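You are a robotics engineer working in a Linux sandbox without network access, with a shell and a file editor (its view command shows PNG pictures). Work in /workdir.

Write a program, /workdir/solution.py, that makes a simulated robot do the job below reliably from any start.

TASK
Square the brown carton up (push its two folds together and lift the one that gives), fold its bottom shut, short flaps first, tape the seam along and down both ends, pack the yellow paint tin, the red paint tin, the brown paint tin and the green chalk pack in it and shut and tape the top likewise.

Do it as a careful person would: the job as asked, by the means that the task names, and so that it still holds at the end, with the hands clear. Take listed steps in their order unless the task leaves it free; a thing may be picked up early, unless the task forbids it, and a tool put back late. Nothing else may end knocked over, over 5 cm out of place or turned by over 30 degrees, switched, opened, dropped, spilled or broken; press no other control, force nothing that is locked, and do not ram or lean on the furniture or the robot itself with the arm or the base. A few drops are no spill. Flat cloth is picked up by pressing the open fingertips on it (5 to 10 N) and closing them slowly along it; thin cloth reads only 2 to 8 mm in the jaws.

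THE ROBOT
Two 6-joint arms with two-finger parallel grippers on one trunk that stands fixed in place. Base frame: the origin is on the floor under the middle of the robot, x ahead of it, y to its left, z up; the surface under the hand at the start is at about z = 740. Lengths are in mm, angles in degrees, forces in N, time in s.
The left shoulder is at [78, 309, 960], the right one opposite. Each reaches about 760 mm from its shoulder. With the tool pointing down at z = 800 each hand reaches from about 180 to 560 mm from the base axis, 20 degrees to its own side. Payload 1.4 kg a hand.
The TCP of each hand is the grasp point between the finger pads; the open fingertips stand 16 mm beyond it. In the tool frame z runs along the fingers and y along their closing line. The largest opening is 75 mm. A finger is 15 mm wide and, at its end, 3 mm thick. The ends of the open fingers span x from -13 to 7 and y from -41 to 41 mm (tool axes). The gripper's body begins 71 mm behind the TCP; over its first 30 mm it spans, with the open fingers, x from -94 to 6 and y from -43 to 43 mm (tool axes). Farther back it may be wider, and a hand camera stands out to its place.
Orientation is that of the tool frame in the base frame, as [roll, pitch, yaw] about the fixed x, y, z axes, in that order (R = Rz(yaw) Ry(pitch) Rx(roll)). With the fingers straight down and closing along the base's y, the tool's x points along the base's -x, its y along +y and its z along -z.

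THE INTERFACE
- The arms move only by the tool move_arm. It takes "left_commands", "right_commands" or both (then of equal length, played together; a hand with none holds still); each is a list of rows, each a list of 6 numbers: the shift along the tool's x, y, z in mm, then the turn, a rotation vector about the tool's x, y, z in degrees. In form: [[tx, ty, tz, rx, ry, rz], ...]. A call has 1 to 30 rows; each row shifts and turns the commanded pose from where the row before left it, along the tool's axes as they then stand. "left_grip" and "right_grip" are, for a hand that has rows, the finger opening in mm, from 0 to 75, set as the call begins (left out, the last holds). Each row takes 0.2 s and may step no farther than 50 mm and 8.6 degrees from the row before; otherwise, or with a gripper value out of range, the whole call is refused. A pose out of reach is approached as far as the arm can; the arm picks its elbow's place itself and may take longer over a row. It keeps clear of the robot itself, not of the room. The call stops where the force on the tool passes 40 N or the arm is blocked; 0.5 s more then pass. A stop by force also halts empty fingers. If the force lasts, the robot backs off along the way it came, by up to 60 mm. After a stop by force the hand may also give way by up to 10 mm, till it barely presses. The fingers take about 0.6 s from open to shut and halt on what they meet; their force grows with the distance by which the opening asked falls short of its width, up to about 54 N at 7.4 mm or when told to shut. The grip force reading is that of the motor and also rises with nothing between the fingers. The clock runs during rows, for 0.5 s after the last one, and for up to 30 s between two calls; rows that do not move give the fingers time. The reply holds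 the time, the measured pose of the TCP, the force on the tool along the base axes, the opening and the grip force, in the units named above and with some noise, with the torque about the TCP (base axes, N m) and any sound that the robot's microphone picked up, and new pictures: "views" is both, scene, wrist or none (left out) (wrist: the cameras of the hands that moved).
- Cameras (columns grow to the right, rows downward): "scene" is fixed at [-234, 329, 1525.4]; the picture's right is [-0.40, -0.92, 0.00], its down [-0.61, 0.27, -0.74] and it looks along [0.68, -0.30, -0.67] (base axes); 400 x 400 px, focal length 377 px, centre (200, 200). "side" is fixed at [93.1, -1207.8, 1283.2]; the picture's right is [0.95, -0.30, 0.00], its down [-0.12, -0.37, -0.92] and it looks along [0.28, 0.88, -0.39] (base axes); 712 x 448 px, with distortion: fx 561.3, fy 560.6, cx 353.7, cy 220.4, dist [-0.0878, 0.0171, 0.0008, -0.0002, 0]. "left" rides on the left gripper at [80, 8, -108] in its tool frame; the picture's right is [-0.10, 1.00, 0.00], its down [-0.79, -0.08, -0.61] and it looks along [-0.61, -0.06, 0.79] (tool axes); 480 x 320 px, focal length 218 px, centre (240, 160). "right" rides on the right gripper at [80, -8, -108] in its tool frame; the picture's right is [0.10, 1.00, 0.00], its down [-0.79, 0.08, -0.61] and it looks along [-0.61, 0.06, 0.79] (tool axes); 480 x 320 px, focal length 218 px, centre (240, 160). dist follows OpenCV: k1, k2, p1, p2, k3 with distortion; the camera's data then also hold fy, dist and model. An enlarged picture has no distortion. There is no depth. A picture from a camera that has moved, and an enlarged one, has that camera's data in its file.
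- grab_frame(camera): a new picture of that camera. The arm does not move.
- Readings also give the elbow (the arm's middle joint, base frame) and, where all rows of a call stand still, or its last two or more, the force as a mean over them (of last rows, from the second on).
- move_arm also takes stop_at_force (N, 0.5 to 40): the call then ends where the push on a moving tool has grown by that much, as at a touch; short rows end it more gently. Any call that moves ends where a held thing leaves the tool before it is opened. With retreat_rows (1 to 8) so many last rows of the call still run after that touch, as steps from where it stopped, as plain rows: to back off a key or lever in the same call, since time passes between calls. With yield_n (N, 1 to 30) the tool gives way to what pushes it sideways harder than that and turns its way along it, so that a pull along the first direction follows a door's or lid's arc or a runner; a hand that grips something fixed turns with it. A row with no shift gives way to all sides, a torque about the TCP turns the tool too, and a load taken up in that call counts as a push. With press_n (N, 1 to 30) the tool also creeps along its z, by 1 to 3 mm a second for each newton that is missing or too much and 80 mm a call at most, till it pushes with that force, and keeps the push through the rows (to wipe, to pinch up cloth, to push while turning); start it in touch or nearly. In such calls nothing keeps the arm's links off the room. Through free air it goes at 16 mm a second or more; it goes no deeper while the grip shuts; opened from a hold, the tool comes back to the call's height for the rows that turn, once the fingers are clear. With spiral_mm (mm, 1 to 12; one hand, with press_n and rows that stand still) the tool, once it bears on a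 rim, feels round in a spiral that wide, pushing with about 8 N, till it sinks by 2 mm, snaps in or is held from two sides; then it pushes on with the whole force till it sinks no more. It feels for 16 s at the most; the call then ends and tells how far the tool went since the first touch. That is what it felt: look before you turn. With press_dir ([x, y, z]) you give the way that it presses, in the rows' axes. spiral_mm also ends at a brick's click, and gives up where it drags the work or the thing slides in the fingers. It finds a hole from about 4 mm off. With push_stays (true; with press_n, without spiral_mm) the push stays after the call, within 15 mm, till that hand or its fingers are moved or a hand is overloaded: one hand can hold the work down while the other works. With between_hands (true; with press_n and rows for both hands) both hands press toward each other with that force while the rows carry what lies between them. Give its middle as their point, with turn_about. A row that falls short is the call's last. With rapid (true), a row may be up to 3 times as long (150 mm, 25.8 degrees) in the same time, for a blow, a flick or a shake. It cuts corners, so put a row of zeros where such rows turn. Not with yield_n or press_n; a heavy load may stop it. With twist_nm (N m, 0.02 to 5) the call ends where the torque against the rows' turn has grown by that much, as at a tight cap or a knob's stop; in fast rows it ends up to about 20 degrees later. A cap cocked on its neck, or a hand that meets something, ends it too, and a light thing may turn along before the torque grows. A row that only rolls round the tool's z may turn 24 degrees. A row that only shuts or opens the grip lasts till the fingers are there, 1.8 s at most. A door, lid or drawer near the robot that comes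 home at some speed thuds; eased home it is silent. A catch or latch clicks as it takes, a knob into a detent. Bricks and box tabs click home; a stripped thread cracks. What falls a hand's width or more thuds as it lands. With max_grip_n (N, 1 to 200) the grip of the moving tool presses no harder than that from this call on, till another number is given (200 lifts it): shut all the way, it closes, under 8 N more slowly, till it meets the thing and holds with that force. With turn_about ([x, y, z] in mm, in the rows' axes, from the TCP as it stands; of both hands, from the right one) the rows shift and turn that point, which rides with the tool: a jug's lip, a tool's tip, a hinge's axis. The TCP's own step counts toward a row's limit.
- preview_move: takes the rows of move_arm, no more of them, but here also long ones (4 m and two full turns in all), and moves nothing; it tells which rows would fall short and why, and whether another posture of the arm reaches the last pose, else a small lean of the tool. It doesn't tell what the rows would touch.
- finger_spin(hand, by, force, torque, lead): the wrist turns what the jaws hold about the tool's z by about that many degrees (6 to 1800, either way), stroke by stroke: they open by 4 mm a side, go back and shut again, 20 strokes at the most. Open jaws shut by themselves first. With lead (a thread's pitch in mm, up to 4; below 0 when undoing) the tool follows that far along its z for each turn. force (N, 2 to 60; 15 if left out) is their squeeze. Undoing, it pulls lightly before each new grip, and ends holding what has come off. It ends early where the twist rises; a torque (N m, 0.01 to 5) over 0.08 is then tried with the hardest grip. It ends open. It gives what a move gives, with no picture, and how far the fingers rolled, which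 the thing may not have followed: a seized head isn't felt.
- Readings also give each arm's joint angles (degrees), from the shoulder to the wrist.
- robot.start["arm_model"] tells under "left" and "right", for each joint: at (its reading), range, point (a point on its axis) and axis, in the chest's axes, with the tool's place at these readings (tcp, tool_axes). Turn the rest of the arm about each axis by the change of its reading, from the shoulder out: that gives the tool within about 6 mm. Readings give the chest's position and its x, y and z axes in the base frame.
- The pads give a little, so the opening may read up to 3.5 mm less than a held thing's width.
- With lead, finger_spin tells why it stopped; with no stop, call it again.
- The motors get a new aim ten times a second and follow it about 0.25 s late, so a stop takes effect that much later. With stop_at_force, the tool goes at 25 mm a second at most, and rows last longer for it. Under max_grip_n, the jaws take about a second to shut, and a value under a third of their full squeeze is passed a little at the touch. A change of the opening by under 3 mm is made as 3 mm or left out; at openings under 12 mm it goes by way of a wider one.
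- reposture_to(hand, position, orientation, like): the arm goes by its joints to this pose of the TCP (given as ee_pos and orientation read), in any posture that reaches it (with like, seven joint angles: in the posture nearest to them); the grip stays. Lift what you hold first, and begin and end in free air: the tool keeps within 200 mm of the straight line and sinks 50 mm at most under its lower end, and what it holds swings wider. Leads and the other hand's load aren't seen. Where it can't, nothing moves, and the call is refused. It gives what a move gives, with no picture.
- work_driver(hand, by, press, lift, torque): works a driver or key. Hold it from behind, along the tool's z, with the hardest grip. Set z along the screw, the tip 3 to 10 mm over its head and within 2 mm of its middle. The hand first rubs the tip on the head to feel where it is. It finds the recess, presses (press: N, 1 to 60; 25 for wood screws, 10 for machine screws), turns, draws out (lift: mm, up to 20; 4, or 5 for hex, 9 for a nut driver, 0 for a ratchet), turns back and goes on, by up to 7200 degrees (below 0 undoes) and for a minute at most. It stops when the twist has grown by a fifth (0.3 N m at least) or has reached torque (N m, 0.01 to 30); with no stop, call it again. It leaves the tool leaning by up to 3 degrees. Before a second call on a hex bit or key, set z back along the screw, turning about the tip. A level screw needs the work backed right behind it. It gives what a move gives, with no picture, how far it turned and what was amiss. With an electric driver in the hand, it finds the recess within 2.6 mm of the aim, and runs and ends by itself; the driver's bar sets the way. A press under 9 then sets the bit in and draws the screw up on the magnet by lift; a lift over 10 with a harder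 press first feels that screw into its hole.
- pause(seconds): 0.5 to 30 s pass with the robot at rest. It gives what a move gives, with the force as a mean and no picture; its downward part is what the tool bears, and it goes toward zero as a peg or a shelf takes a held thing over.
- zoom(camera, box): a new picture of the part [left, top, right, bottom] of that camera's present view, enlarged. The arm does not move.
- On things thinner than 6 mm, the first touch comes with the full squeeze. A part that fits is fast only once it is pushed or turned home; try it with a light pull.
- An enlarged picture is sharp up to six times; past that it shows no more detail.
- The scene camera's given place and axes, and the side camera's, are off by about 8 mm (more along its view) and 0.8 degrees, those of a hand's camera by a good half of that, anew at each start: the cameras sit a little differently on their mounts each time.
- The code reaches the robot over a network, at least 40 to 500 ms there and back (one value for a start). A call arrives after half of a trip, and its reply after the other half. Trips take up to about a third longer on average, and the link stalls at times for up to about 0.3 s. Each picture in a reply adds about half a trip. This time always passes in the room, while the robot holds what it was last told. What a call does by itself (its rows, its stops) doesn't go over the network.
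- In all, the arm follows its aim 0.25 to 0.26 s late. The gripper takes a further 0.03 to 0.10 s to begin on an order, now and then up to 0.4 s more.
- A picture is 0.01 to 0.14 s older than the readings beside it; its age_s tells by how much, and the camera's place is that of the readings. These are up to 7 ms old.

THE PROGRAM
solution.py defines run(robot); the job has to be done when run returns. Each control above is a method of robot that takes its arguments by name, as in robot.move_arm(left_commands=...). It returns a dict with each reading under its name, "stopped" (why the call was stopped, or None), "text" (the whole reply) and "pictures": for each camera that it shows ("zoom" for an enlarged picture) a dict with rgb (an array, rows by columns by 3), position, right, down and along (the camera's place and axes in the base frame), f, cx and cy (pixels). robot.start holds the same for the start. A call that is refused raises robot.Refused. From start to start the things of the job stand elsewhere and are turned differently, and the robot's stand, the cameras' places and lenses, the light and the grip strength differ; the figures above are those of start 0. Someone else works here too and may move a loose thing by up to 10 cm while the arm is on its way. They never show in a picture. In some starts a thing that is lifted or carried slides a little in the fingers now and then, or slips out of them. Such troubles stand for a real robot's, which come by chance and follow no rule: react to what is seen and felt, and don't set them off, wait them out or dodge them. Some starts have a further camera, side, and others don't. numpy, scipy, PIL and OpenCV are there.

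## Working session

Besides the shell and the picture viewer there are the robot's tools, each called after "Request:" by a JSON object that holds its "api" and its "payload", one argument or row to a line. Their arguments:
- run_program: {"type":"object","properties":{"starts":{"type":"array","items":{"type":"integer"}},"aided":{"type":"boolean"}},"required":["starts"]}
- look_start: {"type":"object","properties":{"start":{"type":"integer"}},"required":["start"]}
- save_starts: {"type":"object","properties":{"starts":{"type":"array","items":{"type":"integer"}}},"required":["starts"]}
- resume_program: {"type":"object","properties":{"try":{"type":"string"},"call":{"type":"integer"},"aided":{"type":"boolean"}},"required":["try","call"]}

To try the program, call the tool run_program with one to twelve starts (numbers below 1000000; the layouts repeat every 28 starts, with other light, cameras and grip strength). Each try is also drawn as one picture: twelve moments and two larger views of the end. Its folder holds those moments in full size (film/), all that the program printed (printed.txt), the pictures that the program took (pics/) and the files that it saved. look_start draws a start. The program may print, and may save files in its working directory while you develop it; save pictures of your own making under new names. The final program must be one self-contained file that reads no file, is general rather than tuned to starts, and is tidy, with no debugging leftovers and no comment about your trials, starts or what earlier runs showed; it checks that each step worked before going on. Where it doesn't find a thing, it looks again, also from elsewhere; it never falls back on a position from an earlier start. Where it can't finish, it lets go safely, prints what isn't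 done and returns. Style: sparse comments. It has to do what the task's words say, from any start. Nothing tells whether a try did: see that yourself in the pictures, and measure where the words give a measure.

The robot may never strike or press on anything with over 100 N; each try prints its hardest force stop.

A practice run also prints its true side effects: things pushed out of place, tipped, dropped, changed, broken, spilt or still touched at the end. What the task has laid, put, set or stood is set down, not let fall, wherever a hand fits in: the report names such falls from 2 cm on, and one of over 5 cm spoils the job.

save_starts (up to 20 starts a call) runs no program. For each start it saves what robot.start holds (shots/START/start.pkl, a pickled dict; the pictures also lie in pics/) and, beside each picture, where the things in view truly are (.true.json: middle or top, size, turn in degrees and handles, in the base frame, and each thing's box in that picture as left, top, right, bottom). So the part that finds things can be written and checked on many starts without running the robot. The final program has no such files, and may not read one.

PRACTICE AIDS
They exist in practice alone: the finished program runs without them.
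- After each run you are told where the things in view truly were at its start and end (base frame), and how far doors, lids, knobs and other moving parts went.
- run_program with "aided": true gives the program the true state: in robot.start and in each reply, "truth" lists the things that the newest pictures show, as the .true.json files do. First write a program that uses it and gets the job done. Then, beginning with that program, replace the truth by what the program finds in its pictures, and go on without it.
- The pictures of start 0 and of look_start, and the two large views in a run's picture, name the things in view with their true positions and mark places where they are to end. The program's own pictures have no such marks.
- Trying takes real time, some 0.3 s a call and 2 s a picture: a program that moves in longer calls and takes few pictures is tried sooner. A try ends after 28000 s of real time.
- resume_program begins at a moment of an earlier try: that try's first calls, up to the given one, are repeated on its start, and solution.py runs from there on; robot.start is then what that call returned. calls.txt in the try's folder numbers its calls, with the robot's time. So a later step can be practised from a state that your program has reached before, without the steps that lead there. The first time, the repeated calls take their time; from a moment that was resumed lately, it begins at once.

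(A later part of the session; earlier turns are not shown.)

```bash
cd /workdir; ls; wc -l src/* dev/*.py | tail -80; cat src/10_base.py
```

```text
__pycache__
dev
pics
runs
scratch
shots
solution.py
src
start0
tools
   421 src/10_base.py
   336 src/20_sight.py
    77 dev/dev.py
    16 dev/e1.py
    23 dev/e10.py
    23 dev/e11.py
    21 dev/e12.py
    18 dev/e13.py
    17 dev/e14.py
    17 dev/e15.py
     9 dev/e2.py
    12 dev/e3.py
    24 dev/e4.py
    15 dev/e5.py
    20 dev/e6.py
     7 dev/e7.py
    17 dev/e8.py
    21 dev/e9.py
    25 dev/f1.py
    14 dev/f10.py
    21 dev/f11.py
    30 dev/f2.py
    20 dev/f3.py
    23 dev/f4.py
    31 dev/f5.py
    28 dev/f6.py
    21 dev/f7.py
    23 dev/f8.py
    13 dev/f9.py
    16 dev/g1.py
    15 dev/g2.py
    13 dev/g3.py
     5 dev/g4.py
    14 dev/g5.py
     9 dev/g6.py
    12 dev/h1.py
     8 dev/h2.py
    14 dev/h3.py
    26 dev/h4.py
     8 dev/h5.py
     7 dev/i1.py
     4 dev/i2.py
     6 dev/i3.py
     8 dev/i4.py
    34 dev/j1.py
    25 dev/kin.py
    60 dev/lib0.py
    56 dev/lib1.py
   101 dev/lib2.py
    48 dev/lib3.py
   136 dev/lib4.py
  1968 total
from dataclasses import dataclass, replace
from functools import lru_cache
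from itertools import product

import cv2
import numpy as np
from scipy.spatial.transform import Rotation

TABLE = 740.0
SIDE = {'left': 1, 'right': -1}
OTHER = {'left': 'right', 'right': 'left'}
LIMITS = np.array([[-148, 173], [-88, 118], [37, 175], [-88, 88], [2, 178], [-118, 118]], float)
STIFFNESS = np.array([80, 80, 80, 10.5, 10.5, 10])
DOWN = np.diag([-1.0, 1.0, -1.0])
TIP = np.array([0.0, 0.0, 16.0])
PAD = np.array([-3.0, 0.0, 16.0])
UP = np.array([0.0, 0.0, 1.0])


class Trouble(Exception):
    pass


def V(*a):
    return np.array(a, float)


def unit(v):
    return v / np.linalg.norm(v, axis=-1, keepdims=True)


def sin(a):
    return np.sin(np.radians(a))


def cos(a):
    return np.cos(np.radians(a))


def atan(y, x):
    return np.degrees(np.arctan2(y, x))


def wrap(a, period=360):
    return (a + period / 2) % period - period / 2


def Rx(a):
    return np.array([[1, 0, 0], [0, cos(a), -sin(a)], [0, sin(a), cos(a)]])


def Ry(a):
    return np.array([[cos(a), 0, sin(a)], [0, 1, 0], [-sin(a), 0, cos(a)]])


def Rz(a):
    return np.array([[cos(a), -sin(a), 0], [sin(a), cos(a), 0], [0, 0, 1]])


def turn(vector):
    return cv2.Rodrigues(np.radians(np.array(vector, float)))[0]


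def rotvec(R):
    return Rotation.from_matrix(R).as_rotvec(degrees=True)


class Pose:
    """A frame, with the force (N) and moment (N m) that a hand is to exert there."""

    def __init__(self, p, R=np.eye(3), wrench=np.zeros(6)):
        self.p, self.R, self.wrench = np.array(p, float), R, wrench

    def __matmul__(self, other):
        return Pose(self.p + self.R @ other.p, self.R @ other.R)

    def __call__(self, *point):
        return np.asarray(point[0] if len(point) == 1 else point, float) @ self.R.T + self.p

    def inverse(self):
        return Pose(-self.R.T @ self.p, self.R.T)

    def moved(self, *by):
        return Pose(self.p + (by[0] if len(by) == 1 else V(*by)), self.R, self.wrench)

    def pushing(self, force, at=TIP):
        force = np.asarray(force, float)
        return Pose(self.p, self.R, self.wrench + np.r_[force, np.cross(self.R @ at / 1000, force)])

    def toward(self, other, t):
        return Pose(self.p + t * (other.p - self.p), turn(t * rotvec(other.R @ self.R.T)) @ self.R,
                    self.wrench + t * (other.wrench - self.wrench))


def place(point, R, at=TIP):
    return Pose(point - R @ np.asarray(at, float), R)


def level(x, y, yaw=0, z=TABLE):
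    return Pose((x, y, z), Rz(yaw))


def hand(heading, tilt):
    """Fingers down, then swung forward by tilt toward the heading."""
    return Rz(heading) @ Ry(-tilt) @ DOWN


def best_of(options, margins, enough=np.inf):
    """The option whose smallest margin is the greatest, after that margin."""
    best = -np.inf, None
    for option in options:
        low = np.inf
        for margin in margins(option):
            low = min(low, margin)
            if low <= best[0]:
                break
        else:
            best = low, option
            if low >= enough:
                break
    return best


# ---------------------------------------------------------------- arms

def chain(side, q):
    s = SIDE[side]
    base = V(60, 300 * s, 960)
    R = Rz(-s * q[0])
    points, axes = [base, base + 20 * R[:, 0]], [-s * UP] + [R[:, 1]] * 3
    for angle, link in zip(q[1:4], ((0, 0, 264), (-60, 0, 245), (0, 0, 74))):
        R = R @ Ry(angle)
        points.append(points[-1] + R @ link)
    axes.append(-s * R[:, 0])
    R = R @ Rx(-s * (q[4] - 90)) @ Rz(-s * q[5])
    points.append(points[-1])
    axes.append(-s * R[:, 2])
    return Pose(points[-1] + R @ (44, 0, 166.3), R), np.array(points), np.array(axes)


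def fk(side, q):
    return chain(side, q)[0]


def ik(side, pose):
    s = SIDE[side]
    wrist = pose(-44, 0, -166.3) - V(60, 300 * s, 960)
    bearing = atan(wrist[1], wrist[0])
    M = Rz(-bearing) @ pose.R
    yaw = -np.degrees(np.arcsin(np.clip(M[1, 2], -1, 1)))
    pitch = wrap(atan(M[0, 2], M[2, 2]) - 120) + 120
    N = Rx(-yaw) @ Ry(-pitch) @ M
    x, y = np.hypot(*wrist[:2]) - 20 - 74 * sin(pitch), wrist[2] - 74 * cos(pitch)
    upper, fore = 264, np.hypot(60, 245)
    c = (x * x + y * y - upper ** 2 - fore ** 2) / (2 * upper * fore)
    bend = np.degrees(np.arccos(np.clip(c, -1, 1)))
    shoulder = atan(x, y) - atan(fore * sin(bend), upper + fore * cos(bend))
    elbow = bend + 13.76 - 200 * max(0, c - 1)
    return V(-s * bearing, shoulder, elbow, pitch - shoulder - elbow, 90 - s * yaw, -s * atan(N[1, 0], N[0, 0]))


def torques(side, q, wrench):
    tool, points, axes = chain(side, q)
    return (axes * (np.cross((tool.p - points) / 1000, wrench[:3]) + wrench[3:])).sum(1)


def sag(q):
    """How far the links give under the arm's own weight."""
    upper, fore, hand = sin(np.cumsum(q[1:4]) - (0, 14, 0)) * (8.0, 4.6, 1.45)
    return V(0, 0.05 * (upper + fore + hand), 0.05 * (fore + hand), 0.13 * hand, 0, 0)


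def slack(q):
    return float(np.minimum(q - LIMITS[:, 0], LIMITS[:, 1] - q).min())


FINGER = np.array([[0, 2, 11, 6], [-2, 3, -2, 8], [-7, 5, -18, 12], [-10, 8, -36, 16], [-45, 4, -46, 14],
                   [-72, 4, -54, 12], [-90, 4, -58, 8], [-4, 17, -57, 12]], float)
PALM = np.array([[x, y, -76, 20] for x in (-14, -44, -74) for y in (-23, 23)] +
                [[-44, 0, z, 32] for z in (-110, -140, -170)] +
                [[x, 0, -120, 8] for x in (0, 20, 40, 60)] + [[87, 0, -114, 20]], float)


def hand_balls(width):
    finger = FINGER + (0, width / 2, 0, 0)
    return np.vstack([finger, finger * (1, -1, 1, 1), PALM])


SHUT, OPEN, NOTHING = hand_balls(0), hand_balls(75), np.zeros((0, 4))


class Block:
    def __init__(self, pose, *half):
        self.pose, self.half = pose, V(*half)

    def gap(self, balls):
        d = np.abs((balls[:, :3] - self.pose.p) @ self.pose.R) - self.half
        return (np.linalg.norm(np.maximum(d, 0), axis=1) + np.minimum(d.max(1), 0) - balls[:, 3]).min()


def height(balls):
    return (balls[:, 2] - balls[:, 3]).min() - TABLE


def gap_between(a, b):
    return (np.linalg.norm(a[:, None, :3] - b[None, :, :3], axis=2) - a[:, None, 3] - b[None, :, 3]).min()


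def find_way(start, goal, gap, room=25):
    """Joint postures from start to goal that keep clear, by two random trees grown toward each other."""
    ends = [(q, min(gap(q) - 3, room)) for q in (start, goal)]

    def free(a, b):
        n = int(np.abs(b - a).max() / 2.5) + 1
        for k in np.random.default_rng(n).permutation(n):
            q = a + (b - a) * (k + 1) / n
            if gap(q) < min([room] + [g + max(0, np.abs(q - e).max() - 8) for e, g in ends]):
                return False
        return True

    if free(start, goal):
        return [goal]
    rng = np.random.default_rng(0)
    trees = [[[start]], [[goal]]]
    for i in range(1500):
        own, other = trees[i % 2], trees[1 - i % 2]
        aim = np.clip(start + (goal - start) * rng.random() + rng.normal(0, 15 + i / 20, 6), *(LIMITS + (4, -4)).T)
        near = min(own, key=lambda way: np.linalg.norm(way[-1] - aim))
        q = near[-1] + (aim - near[-1]) * min(1, 35 / np.linalg.norm(aim - near[-1]))
        if not free(near[-1], q):
            continue
        own.append(near + [q])
        link = min(other, key=lambda way: np.linalg.norm(way[-1] - q))
        if free(q, link[-1]):
            rest = (own[-1] + link[::-1])[::1 - 2 * (i % 2)]
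            way = [start]
            while len(rest) > 1:
                rest = rest[next(k for k in range(len(rest) - 1, 0, -1) if k == 1 or free(rest[0], rest[k])):]
                way.append(rest[0])
            return way[1:]
    raise Trouble('no clear way for the arm')


class Arm:
    def __init__(self, side, reply):
        self.side = side
        self.offset, self.base = np.zeros(6), np.zeros(3)
        self.friction = V(0.5, 0.55, 0.5, 0.3, 0.3, 0.3)
        self.load, self.held = None, NOTHING
        self.read(reply)
        self.reset()
        picture = reply['pictures'][side]
        axes = Rotation.from_matrix(np.c_[picture['right'], picture['down'], picture['along']]).as_matrix()
        self.mount = self.reading.inverse() @ Pose(picture['position'], axes)

    def read(self, reply):
        h = self.side
        R = Rotation.from_euler('xyz', reply[h + '_orientation'], degrees=True).as_matrix()
        self.reading = Pose(reply[h + '_ee_pos'], R)
        self.q = ik(h, self.reading)
        self.force = np.array(reply.get(h + '_mean force', reply[h + '_contact_force']), float)
        self.width = reply[h + '_gripper_width']

    def reset(self):
        self.command, self.aim = self.reading, self.pose
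        self.q_aim, self.heading, self.bias = self.q, np.zeros(6), np.zeros(6)

    def true(self, q):
        return fk(self.side, q + self.offset + sag(q)).moved(self.base)

    @property
    def pose(self):
        return self.true(self.q)

    def joints(self, pose):
        q = ik(self.side, pose.moved(-self.base)) - self.offset
        return q - sag(q)

    def balls(self, q, shape=None):
        """The hand and the arm as rows of centre and radius."""
        shape = np.vstack([hand_balls(self.width), self.held]) if shape is None else shape
        tool, p, axes = chain(self.side, q + self.offset)
        out = SIDE[self.side] * axes[4]
        arm = [p[4] + 40 * out, p[4] + 68 * out, (p[3] + p[4]) / 2 + 55 * out, p[3]]
        arm += [p[2] + k * (p[3] - p[2]) for k in (0, 0.25, 0.5, 0.75)]
        return np.c_[np.vstack([tool(shape[:, :3]), arm]) + self.base, np.r_[shape[:, 3], 32, 32, 25, 42, 60, 55, 50, 45]]

    def steer(self, pose):
        """The command that makes the soft joints rest at this pose under its wrench, their load and friction."""
        if self.load:
            pose = pose.pushing(self.load[0] * UP, self.load[1])
        q = self.joints(pose)
        self.worst = min(getattr(self, 'worst', (99,)), (slack(q), *q.round()))  #DEV
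        if slack(q) < -15:
            raise Trouble('out of reach')
        q = np.clip(q, *LIMITS.T)
        self.heading = np.clip(self.heading + (q - self.q_aim) / 0.3, -1, 1)
        self.bias = self.bias * np.exp(-np.abs(q - self.q_aim).max() / 30)
        self.q_aim = q
        q = q + self.bias + self.heading * self.friction + np.degrees(torques(self.side, q, pose.wrench) / STIFFNESS)
        return fk(self.side, np.clip(q, *LIMITS.T))

    def trim(self):
        error = self.q_aim - self.q
        wrong = np.abs(error) > 0.06
        self.heading = np.where(wrong & (self.heading * np.sign(error) < 0.6), 0.6 * np.sign(error), self.heading)
        self.bias = np.clip(self.bias + wrong * error, -2.5, 2.5)

    def row(self, command):
        step = self.command.inverse() @ command
        self.command = command
        return np.r_[step.p, rotvec(step.R)]


class Body:
    def __init__(self, robot):
        self.robot, self.reply = robot, robot.start
        self.arms = {h: Arm(h, robot.start) for h in SIDE}
        self.left, self.right = self.arms['left'], self.arms['right']
        self.blocks = {}

    def take(self, reply):
        self.reply = reply
        for arm in self.arms.values():
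            arm.read(reply)
        return reply

    def move(self, left=None, right=None, step=30.0, swing=6.0, rest=0, **options):
        """Leads the hands through their poses in step. Returns False if the call was stopped."""
        ways = {h: list(w) if isinstance(w, (list, tuple)) else [w]
                for h, w in (('left', left), ('right', right)) if w is not None}
        for h in SIDE:
            if h + '_grip' in options:
                ways.setdefault(h, [self.arms[h].aim])
        commands = {h: [] for h in ways}
        for i in range(max(map(len, ways.values()))):
            legs = {h: (self.arms[h].aim, w[min(i, len(w) - 1)]) for h, w in ways.items()}
            n = int(np.ceil(max(max(np.linalg.norm(b.p - a.p) / step, np.linalg.norm(rotvec(b.R @ a.R.T)) / swing,
                                    np.linalg.norm((b.wrench - a.wrench)[:3]) / 3, 1) for a, b in legs.values())))
            for h, (a, b) in legs.items():
                commands[h] += [self.arms[h].steer(a.toward(b, k / n)) for k in range(1, n + 1)]
                self.arms[h].aim = b
        return self.send(commands, rest, **options)

    def gap(self, side, width=0, ignore=()):
        """How far a posture keeps from the table, the things and the other arm."""
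        arm, other = self.arms[side], self.arms[OTHER[side]]
        shape, others = np.vstack([hand_balls(max(arm.width, width)), arm.held]), other.balls(other.q)
        blocks = [block for name, block in self.blocks.items() if name not in ignore]

        def gap(q):
            own = arm.balls(q, shape)
            return min([height(own), gap_between(own, others) - 10] + [block.gap(own) for block in blocks])
        return gap

    def room(self, *ignore, **hands):
        """The least of the joints' slack (degrees) and half the gaps (mm) that these poses and hand shapes leave."""
        found, shapes = [], []
        for side, (pose, shape) in hands.items():
            q = self.arms[side].joints(pose)
            if slack(q) < -6:
                return slack(q)
            shapes.append(self.arms[side].balls(q, shape))
            found += [slack(q)] + [block.gap(shapes[-1]) / 2 for name, block in self.blocks.items()
                                   if name != 'carton' and name not in ignore]
        return min(found + [gap_between(*shapes) / 1.5] if len(shapes) == 2 else found)

    def travel(self, side, pose, grip=None, ignore=(), **options):
        arm = self.arms[side]
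        goal = np.clip(arm.joints(pose), *LIMITS.T)
        if grip is not None:
            options[side + '_grip'] = grip
        for _ in range(2):
            way = [arm.q_aim] + find_way(arm.q_aim, goal, self.gap(side, grip or 0, ignore))
            poses = []
            for a, b in zip(way, way[1:]):
                n = int(max(np.abs(b - a).max() / 7, np.linalg.norm(arm.true(b).p - arm.true(a).p) / 40)) + 1
                poses += [arm.true(a + (b - a) * k / n) for k in range(1, n + 1)]
            if self.move(**{side: poses}, step=48, swing=8.3, **options) and np.abs(arm.q - goal).max() < 4:
                return
            print('TRAVEL AGAIN', side, arm.q - goal)  #DEV
            if len(arm.held) and arm.width < 8:
                break
            arm.reset()
        raise Trouble('the arm was stopped on its way')

    def settle(self, *hands, within=0.7):
        """Takes out what the joints fall short of their aim in free air."""
        for _ in range(5):
            arms = [a for a in map(self.arms.get, hands) if np.linalg.norm(a.pose.p - a.aim.p) > within]
            if not arms:
                break
            for arm in arms:
                arm.trim()
            self.move(**{arm.side: arm.aim for arm in arms})

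    def grip(self, side, width):
        self.move(**{side: [self.arms[side].aim] * 4, side + '_grip': width})
        return self.arms[side].width

    def send(self, commands, rest=0, **options):
        rows = {h: [] for h in commands}
        for poses in zip(*commands.values()):
            starts = [self.arms[h].command for h in commands]
            n = int(np.ceil(max(max(np.linalg.norm(b.p - a.p) / 49, np.linalg.norm(rotvec(b.R @ a.R.T)) / 8.4, 1)
                                for a, b in zip(starts, poses))))
            for h, a, b in zip(commands, starts, poses):
                rows[h] += [self.arms[h].row(a.toward(b, k / n)).tolist() for k in range(1, n + 1)]
        for h in rows:
            rows[h] += [[0.0] * 6] * rest
        count = len(next(iter(rows.values())))
        for i in range(0, count, 30):
            reply = self.take(self.robot.move_arm(**{h + '_commands': r[i:i + 30] for h, r in rows.items()}, **options))
            short = [text for key, text in reply.items() if 'out of reach' in key]
            if short: print('SHORT', self.robot.n, short)  #DEV
            if reply['stopped'] or any('other arm' in text for text in short):
                print('STOP', reply['stopped'])  #DEV
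                for h in rows:
                    self.arms[h].reset()
                return False
        return True
```

```bash
cd /workdir; cat src/20_sight.py
```

```text
# ---------------------------------------------------------------- sight

def ramp(x, low, high):
    return np.clip((x - low) / (high - low), 0, 1)


def sample(image, pixels):
    flat = (pixels.reshape(-1, pixels.shape[-2], 2) - 0.5).astype(np.float32)
    values = cv2.remap(image, flat, None, cv2.INTER_LINEAR)
    return values.reshape(pixels.shape[:-1] + image.shape[2:])


class View:
    """A hand camera's picture, with a map for each colour, judged against the pale table."""

    def __init__(self, picture, arm):
        self.arm, self.q = arm, arm.q
        self.f, self.centre = picture['f'], V(picture['cx'], picture['cy'])
        self.rgb = cv2.GaussianBlur(picture['rgb'].astype(np.float32), (0, 0), 0.7)
        tone = np.log(self.rgb + 4)
        tone -= np.median(tone[tone[..., 2] >= np.percentile(tone[..., 2], 88)], axis=0)
        a, b, light = tone[..., 0] - tone[..., 1], tone[..., 1] - tone[..., 2], tone.mean(2)
        hue, depth = atan(b, a), np.hypot(a, b)

        def colour(low, high, pale, deep):
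            off = np.abs(wrap(hue - (low + high) / 2)) - (high - low) / 2
            return ramp(off, 10, 0) * ramp(depth, pale, deep)

        self.maps = {
            'card': colour(44, 70, 0.08, 0.28),
            'tape': colour(48, 68, 0.42, 0.55),
            'yellow': colour(72, 90, 0.3, 0.7) * ramp(light, -1.3, -1.0),
            'red': colour(-8, 15, 0.15, 0.4),
            'brown': colour(24, 40, 0.08, 0.25) * ramp(light, -0.2, -0.45),
            'green': colour(112, 150, 0.12, 0.35),
            'pale': ramp(depth, 0.2, 0.12) * ramp(light, -0.6, -0.4),
            'ink': ramp(light, -0.2, -0.45)}
        robot = np.uint8((light < -0.9) & (b < 0.08) & (a < 0.08))
        self.light, self.shown = light, np.float32(1 - cv2.dilate(cv2.erode(robot, np.ones((5, 5))), np.ones((11, 11))))

    def camera(self):
        return self.arm.true(self.q) @ self.arm.mount

    def project(self, points):
        p = self.camera().inverse()(points)
        return self.centre + self.f * p[..., :2] / np.maximum(p[..., 2:], 1)

    def outline(self, parts):
        """Points along the silhouette of convex parts: the two corners that each lies between, its share and normal."""
        pixels = self.project(np.vstack(parts))
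        starts = np.cumsum([0] + [len(part) for part in parts])
        hulls = [i + cv2.convexHull(np.float32(pixels[i:j]), returnPoints=False)[:, 0] for i, j in zip(starts, starts[1:])]
        rows = []
        for hull in hulls:
            for i, j in zip(hull, np.roll(hull, -1)):
                n = int(min(np.linalg.norm(pixels[j] - pixels[i]), 600) / 5 + 0.7)
                rows += [(i, j, (k + 0.5) / n) for k in range(n)]
        i, j, t = np.reshape(rows, (-1, 3)).T
        i, j, t = np.int32(i), np.int32(j), t[:, None]
        corners = np.vstack(parts)
        points = self.project(corners[i] * (1 - t) + corners[j] * t)
        normals = unit(pixels[j] - pixels[i]) @ [[0, -1], [1, 0]]
        keep = ((points > 2) & (points < 2 * self.centre - 2)).all(1)
        for hull in hulls:
            edges = pixels[np.roll(hull, -1)] - pixels[hull]
            for out in (1, 3):
                spokes = (points + out * normals)[:, None] - pixels[hull]
                keep &= (spokes[..., 0] * edges[:, 1] - spokes[..., 1] * edges[:, 0]).max(1) > 0
        return i[keep], j[keep], t[keep], points[keep], normals[keep]

    def edges(self, parts, colour, reach):
        """The outline's points that have an edge of this colour within reach, with where it lies, and their share."""
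        i, j, t, points, normals = self.outline(parts)
        if not len(i):
            return i, j, t, points, normals, 0
        steps = np.arange(-reach - 4, reach + 4.1, 0.5)
        lines = points[:, None] + steps[:, None] * normals[:, None]
        like, shown = sample(self.maps[colour], lines), sample(self.shown, lines)
        window = lambda values, start: np.stack([values[:, start + k:len(steps) - 16 + start + k] for k in range(6)])
        clear = np.minimum(window(shown, 1).min(0), window(shown, 10).min(0)) > 0.9
        score = (window(like, 1).mean(0) - window(like, 10).mean(0)) * clear
        best = (score * (1 - 0.4 * (steps[8:-8] / reach) ** 2)).argmax(1)
        good = score[np.arange(len(i)), best] > 0.35
        near = points + steps[8 + best, None] * normals
        fine = np.arange(-3, 3.1, 0.25)
        rgb = sample(self.rgb, near[:, None] + fine[:, None] * normals[:, None])
        slope = np.einsum('nkc,nc->nk', rgb[:, 4:] - rgb[:, :-4], rgb[:, -1] - rgb[:, 0])
        weight = np.maximum(slope - 0.6 * slope.max(1, keepdims=True), 1e-6)
        found = near + (weight @ fine[2:-2] / weight.sum(1))[:, None] * normals
        return i[good], j[good], t[good], found[good], normals[good], clear[:, len(steps) // 2 - 8].sum()


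def fit(views, shape, colour, x, spread, reaches=(25, 16, 10, 6, 4, 2.5)):
    """Fits the silhouette of shape(x) to the views. Returns x and the share of the outline that is seen there."""
    x, spread = np.array(x, float), np.array(spread, float)
    prior = x.copy()
    for reach in reaches:
        parts = shape(x)
        matches = [view.edges(parts, colour, reach) for view in views]

        def misses(x):
            corners = np.vstack(shape(x))
            return np.concatenate([((view.project(corners[i] * (1 - t) + corners[j] * t) - found) * normals).sum(1)
                                   for view, (i, j, t, found, normals, _) in zip(views, matches)])

        miss = misses(x)
        slopes = np.stack([(misses(x + step) - miss) * 100 for step in np.diag(spread / 100)], 1)
        change = np.zeros(len(x))
        for _ in range(8):
            weighted = slopes.T / (1 + ((miss + slopes @ change) / (0.3 * reach)) ** 2) / max(4, reach)
            firmness = weighted @ slopes + np.eye(len(x))
            change = -np.linalg.solve(firmness, weighted @ miss + (x - prior) / spread)
        x = x + change * spread
    miss = misses(x)
    fit.miss = miss  #DEV
    return x, (np.abs(miss) < 2).sum() / max(sum(m[-1] for m in matches), 15)


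def colour_at(views, colour, points):
    """The mean of a colour over the views that show these points, and how many do."""
    total, count = 0, 0
    for view in views:
        pixels = view.project(points)
        shown = sample(view.shown, pixels)
        total, count = total + shown * sample(view.maps[colour], pixels), count + shown
    return total / np.maximum(count, 0.5), count


def hunt(views, colour, inside, outside, spots, yaws=(0,)):
    """The spot and yaw at which a pattern's inside points best show a colour and its outside points don't."""
    best = (-np.inf, None)
    for yaw in yaws:
        like = colour_at(views, colour, np.float32(spots[:, None] + np.vstack([inside, outside]) @ Rz(yaw).T))[0]
        scores = like[:, :len(inside)].mean(1) - like[:, len(inside):].mean(1)
        if scores.max() > best[0]:
            best = scores.max(), np.r_[spots[scores.argmax(), :2], yaw]
    return best


def grid(xs, ys, step):
    return slab(np.arange(xs[0], xs[1] + 1, step), np.arange(ys[0], ys[1] + 1, step), [TABLE])


def around(spot, radius, step):
    return grid(spot[0] + V(-radius, radius), spot[1] + V(-radius, radius), step)


def slab(xs, ys, zs):
    return V(*[(x, y, z) for x in xs for y in ys for z in zs])


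def drum(radius, zs, step=15):
    return V(*[(radius * cos(a), radius * sin(a), z) for a in range(0, 360, step) for z in zs])


@dataclass(frozen=True)
class Carton:
    """Where the carton rests and how it is folded.

    Its frame lies in the middle of the walls, x along the long ones and z toward the upper end. Roll is the turn
    from standing so, shear the angle between the walls. The flaps go round from the long one at -y; 0 is straight.
    """
    x: float
    y: float
    yaw: float
    roll: float = -90
    shear: float = 2.2
    upper: tuple = (0, 0, 0, 0)
    lower: tuple = (0, 0, 0, 0)

    def at(self, spot, **changes):
        return replace(self, x=spot[0], y=spot[1], yaw=spot[2], **changes)

    @property
    def spot(self):
        return V(self.x, self.y, self.yaw)

    @property
    def frame(self):
        R = Rz(self.yaw) @ Rx(-self.roll)
        return Pose((self.x, self.y, TABLE - (boards(self.shear, self.upper, self.lower) @ R[2]).min()), R)

    @property
    def rim(self):
        return self.frame @ Pose((0, 0, 50.5))

    @property
    def parts(self):
        return list(self.frame(boards(self.shear, self.upper, self.lower)))

    @property
    def block(self):
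        corners = boards(self.shear, self.upper, self.lower).reshape(-1, 3)
        low, high = corners.min(0), corners.max(0)
        return Block(self.frame @ Pose((low + high) / 2), *(high - low) / 2)


@lru_cache(200)
def boards(shear, upper, lower):
    lean = V(70 * cos(shear), 70 * sin(shear), 0)
    corners = V([-100, 0, 0], [100, 0, 0], [100, 0, 0], [-100, 0, 0]) + np.outer((-1, -1, 1, 1), lean)
    found = []
    for k, start in enumerate(corners):
        along = corners[(k + 1) % 4] - start
        width, wall = np.linalg.norm(along), Pose(start, Rz(atan(along[1], along[0])))
        found.append(wall(slab((-1.5, width + 1.5), (-3.5, 0), (-50.5, 50.5))))
        for end, angle in ((1, upper[k]), (-1, lower[k])):
            flap = wall @ Pose((0, 0, end * (50.5 - 3.5 * (k % 2))), Rx(-end * angle))
            found.append(flap(slab((3, width - 3), (-3.5, 0), (0, end * 71))))
    return np.array(found)


def find_carton(views, guess):
    """The carton near where it is thought to be, and the share of its outline that the views bear out."""
    def carton(x):
        return guess.at(x, shear=x[3], upper=tuple(x[4:8]), lower=tuple(x[8:]))

    flat = guess.shear < 5
    spread = [30, 30, 10, 0.01 if flat else 3] + [0.01 if flat or a == 90 else 8 for a in guess.upper]
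    spread += [0.01 if flat or a == 90 else 3 for a in guess.lower]
    x = np.r_[guess.spot, guess.shear, guess.upper, guess.lower]
    first = fit(views, lambda x: carton(x).parts, 'card', x, spread)
    if first[1] < 0.8:
        home = guess.at((0, 0, 0))
        walls = np.vstack(home.parts[::3]) - TABLE * UP
        inside = (walls - walls.mean(0)) * 0.9 + walls.mean(0)
        half = np.abs(np.vstack(home.parts)[:, :2]).max(0) + 15
        outside = np.vstack([slab((-half[0], half[0]), half[1] * V(-0.7, 0, 0.7), [0]),
                             slab(half[0] * V(-0.7, 0, 0.7), (-half[1], half[1]), [0])])
        x[:3] = hunt(views, 'card', inside, outside, around(guess.spot, 150, 10), guess.yaw + np.arange(-45, 46, 7.5))[1]
        first = max(first, fit(views, lambda x: carton(x).parts, 'card', x, spread), key=lambda found: found[1])
    return carton(first[0]), first[1]


def camera_place(views):
    """Where a hand's camera sits in the tool frame, from where it sees the tips of the open fingers."""
    view = views[0]
    light = cv2.resize(np.percentile([v.light for v in views], 75, axis=0), None, fx=4, fy=4)
    across, sums = 0, 0
    for tip in V([4.8, -39.5, 13.3], [4.8, 39.5, 13.3]):
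        x, y = np.int32(4 * view.project(view.arm.true(view.q)(tip)))
        rows, columns = np.nonzero(light[y - 130:y + 130, x - 160:x + 160] < -0.6)
        if len(rows) < 50 or rows.min() == 0:
            return None
        top = rows < rows.min() + 14
        pixel = V(columns[top].mean() + x - 159.5, rows[top].mean() + y - 129.5) / 4
        ray = unit(view.arm.mount.R @ V(*(pixel - view.centre), view.f))
        square = np.eye(3) - np.outer(ray, ray)
        across, sums = across + square, sums + square @ tip
    return np.linalg.solve(across, sums)


def calibrate(views, spot):
    """Fits both arms' joint offsets, bases and camera mounts to pictures of the flat carton."""
    arms = list(dict.fromkeys(view.arm for view in views))
    mounts, spread = [], [30, 30, 6, 1]
    for arm in arms:
        seat = camera_place([view for view in views if view.arm is arm])
        mounts.append(Pose(arm.mount.p if seat is None else seat, arm.mount.R))
        spread += [1.2] * 3 + [3] * 3 + [10, 4, 8] + [5 if seat is None else 0.7] * 3 + [0.5] * 3

    def shape(x):
        for arm, mount, own in zip(arms, mounts, x[4:].reshape(len(arms), -1)):
            arm.offset, arm.base, arm.mount = own[:6], own[6:9], mount @ Pose(own[9:12], turn(own[12:]))
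        return [part + x[3] * unit((part - V(*x[:2], 0)) * (1, 1, 0)) for part in Carton(*x[:3]).parts]

    x, seen = fit(views, shape, 'card', np.r_[spot, np.zeros(len(spread) - 3)], spread, (50, 40, 30, 20, 12, 7, 4, 2.5))
    shape(x)
    return x[:3], seen


def find_flat(views):
    """The flat carton's x, y and yaw, roughly."""
    inside = slab((-150, -75, 0, 75, 150), (-100, -35, 35, 100), [8])
    outside = np.vstack([slab((-195, 195), (-100, -35, 35, 100), [8]), slab((-150, -75, 0, 75, 150), (-145, 145), [8])])
    _, x = hunt(views, 'card', inside, outside, grid((220, 720), (-480, 200), 20), range(-140, 40, 10))
    score, x = hunt(views, 'card', inside, outside, around(x, 30, 10), x[2] + np.arange(-9, 10, 3))
    return x if score > 0.4 else None


def turned_round(views, flat):
    """Whether the slots of the flat carton's upper layer show that it lies the other way round."""
    light = lambda u: np.mean([sample(view.light, view.project(level(*flat)(slab([u], SLOT, [10]))[None])).mean()
                               for view in views])
    return light(30) < light(-30)


SLOT = np.r_[-115:-55:10, 65:125:10]


def find_thing(views, name, spots):
    """A thing's x, y and yaw, or None."""
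    colour, yaws = name, (0,)
    if name == 'gun':
        colour, yaws = 'red', range(-180, 180, 10)
        parts = [drum(37, (54, 55)), slab((-190, -66), (-35, -13), (15, 43))]
        inside = np.vstack([drum(22, [55], 90), slab((-175, -145, -115, -85), [-23], [35])])
        outside = np.vstack([drum(55, [55], 90), slab((-165, -105), (-60, 14), [35])])
    elif name == 'green':
        yaws = range(-90, 90, 20)
        parts = [slab((-37.5, 37.5), (-22.5, 22.5), (0, 26))]
        inside, outside = slab((-30, 0, 30), (-15, 15), [22]), np.vstack([slab((-25, 25), (-38, 38), [22]), drum(55, [22], 180)])
    else:
        parts = [drum(25, (0, 38))]
        inside, outside = np.vstack([drum(16, [37], 60), [0, 0, 37]]), drum(40, [37], 45)
    score, x = hunt(views, colour, inside, outside, spots, yaws)
    find_thing.score = score  #DEV
    if score < 0.35:
        return None
    x, seen = fit(views, lambda x: [level(*x)(part) for part in parts], colour, x, (8, 8, 10), (8, 5, 4, 3, 2.5))
    find_thing.seen = seen  #DEV
    return x if seen > 0.35 else None


def find_leaflet(views):
    """The leaning leaflet's x, y and yaw, by its two rows of drawings."""
    sheet = Pose((0, -96.5, 0), Rx(63))
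    inside = sheet(slab(np.add.outer((-146, -49, 49, 146), (-22, 22)).ravel(), (65, 200), [0]))
    outside = sheet(np.vstack([slab((-146, -49, 49, 146), (15, 122), [0]), slab((-205, 205), (65, 200), [0])]))
    _, x = hunt(views, 'ink', inside, outside, grid((550, 950), (-500, 200), 16), range(-130, -49, 8))
    score, x = hunt(views, 'ink', inside, outside, around(x, 20, 5), x[2] + np.arange(-8, 9, 2))
    find_leaflet.score = score  #DEV
    return x if score > 0.4 else None


def find_table(views, spot):
    """The outline of the table top on which this spot lies."""
    points = grid((100, 800), (-800, 800), 5).reshape(141, -1, 3)
    (pale, count), card = colour_at(views, 'pale', points), colour_at(views, 'card', points)[0]
    flat = np.hypot(*(points - spot)[..., :2].T).T < 100
    top = cv2.morphologyEx(np.uint8((pale > 0.6) | flat), cv2.MORPH_OPEN, np.ones((5, 5)))
    labels = cv2.connectedComponents(cv2.dilate(top, np.ones((3, 3))) | np.uint8((card > 0.6) & (points[..., 1] < spot[1] + 250)))[1]
    mine = (labels == np.median(labels[flat])) & (pale > 0.6) & (top > 0)
    return cv2.convexHull(np.float32(points[mine][:, :2]))
```

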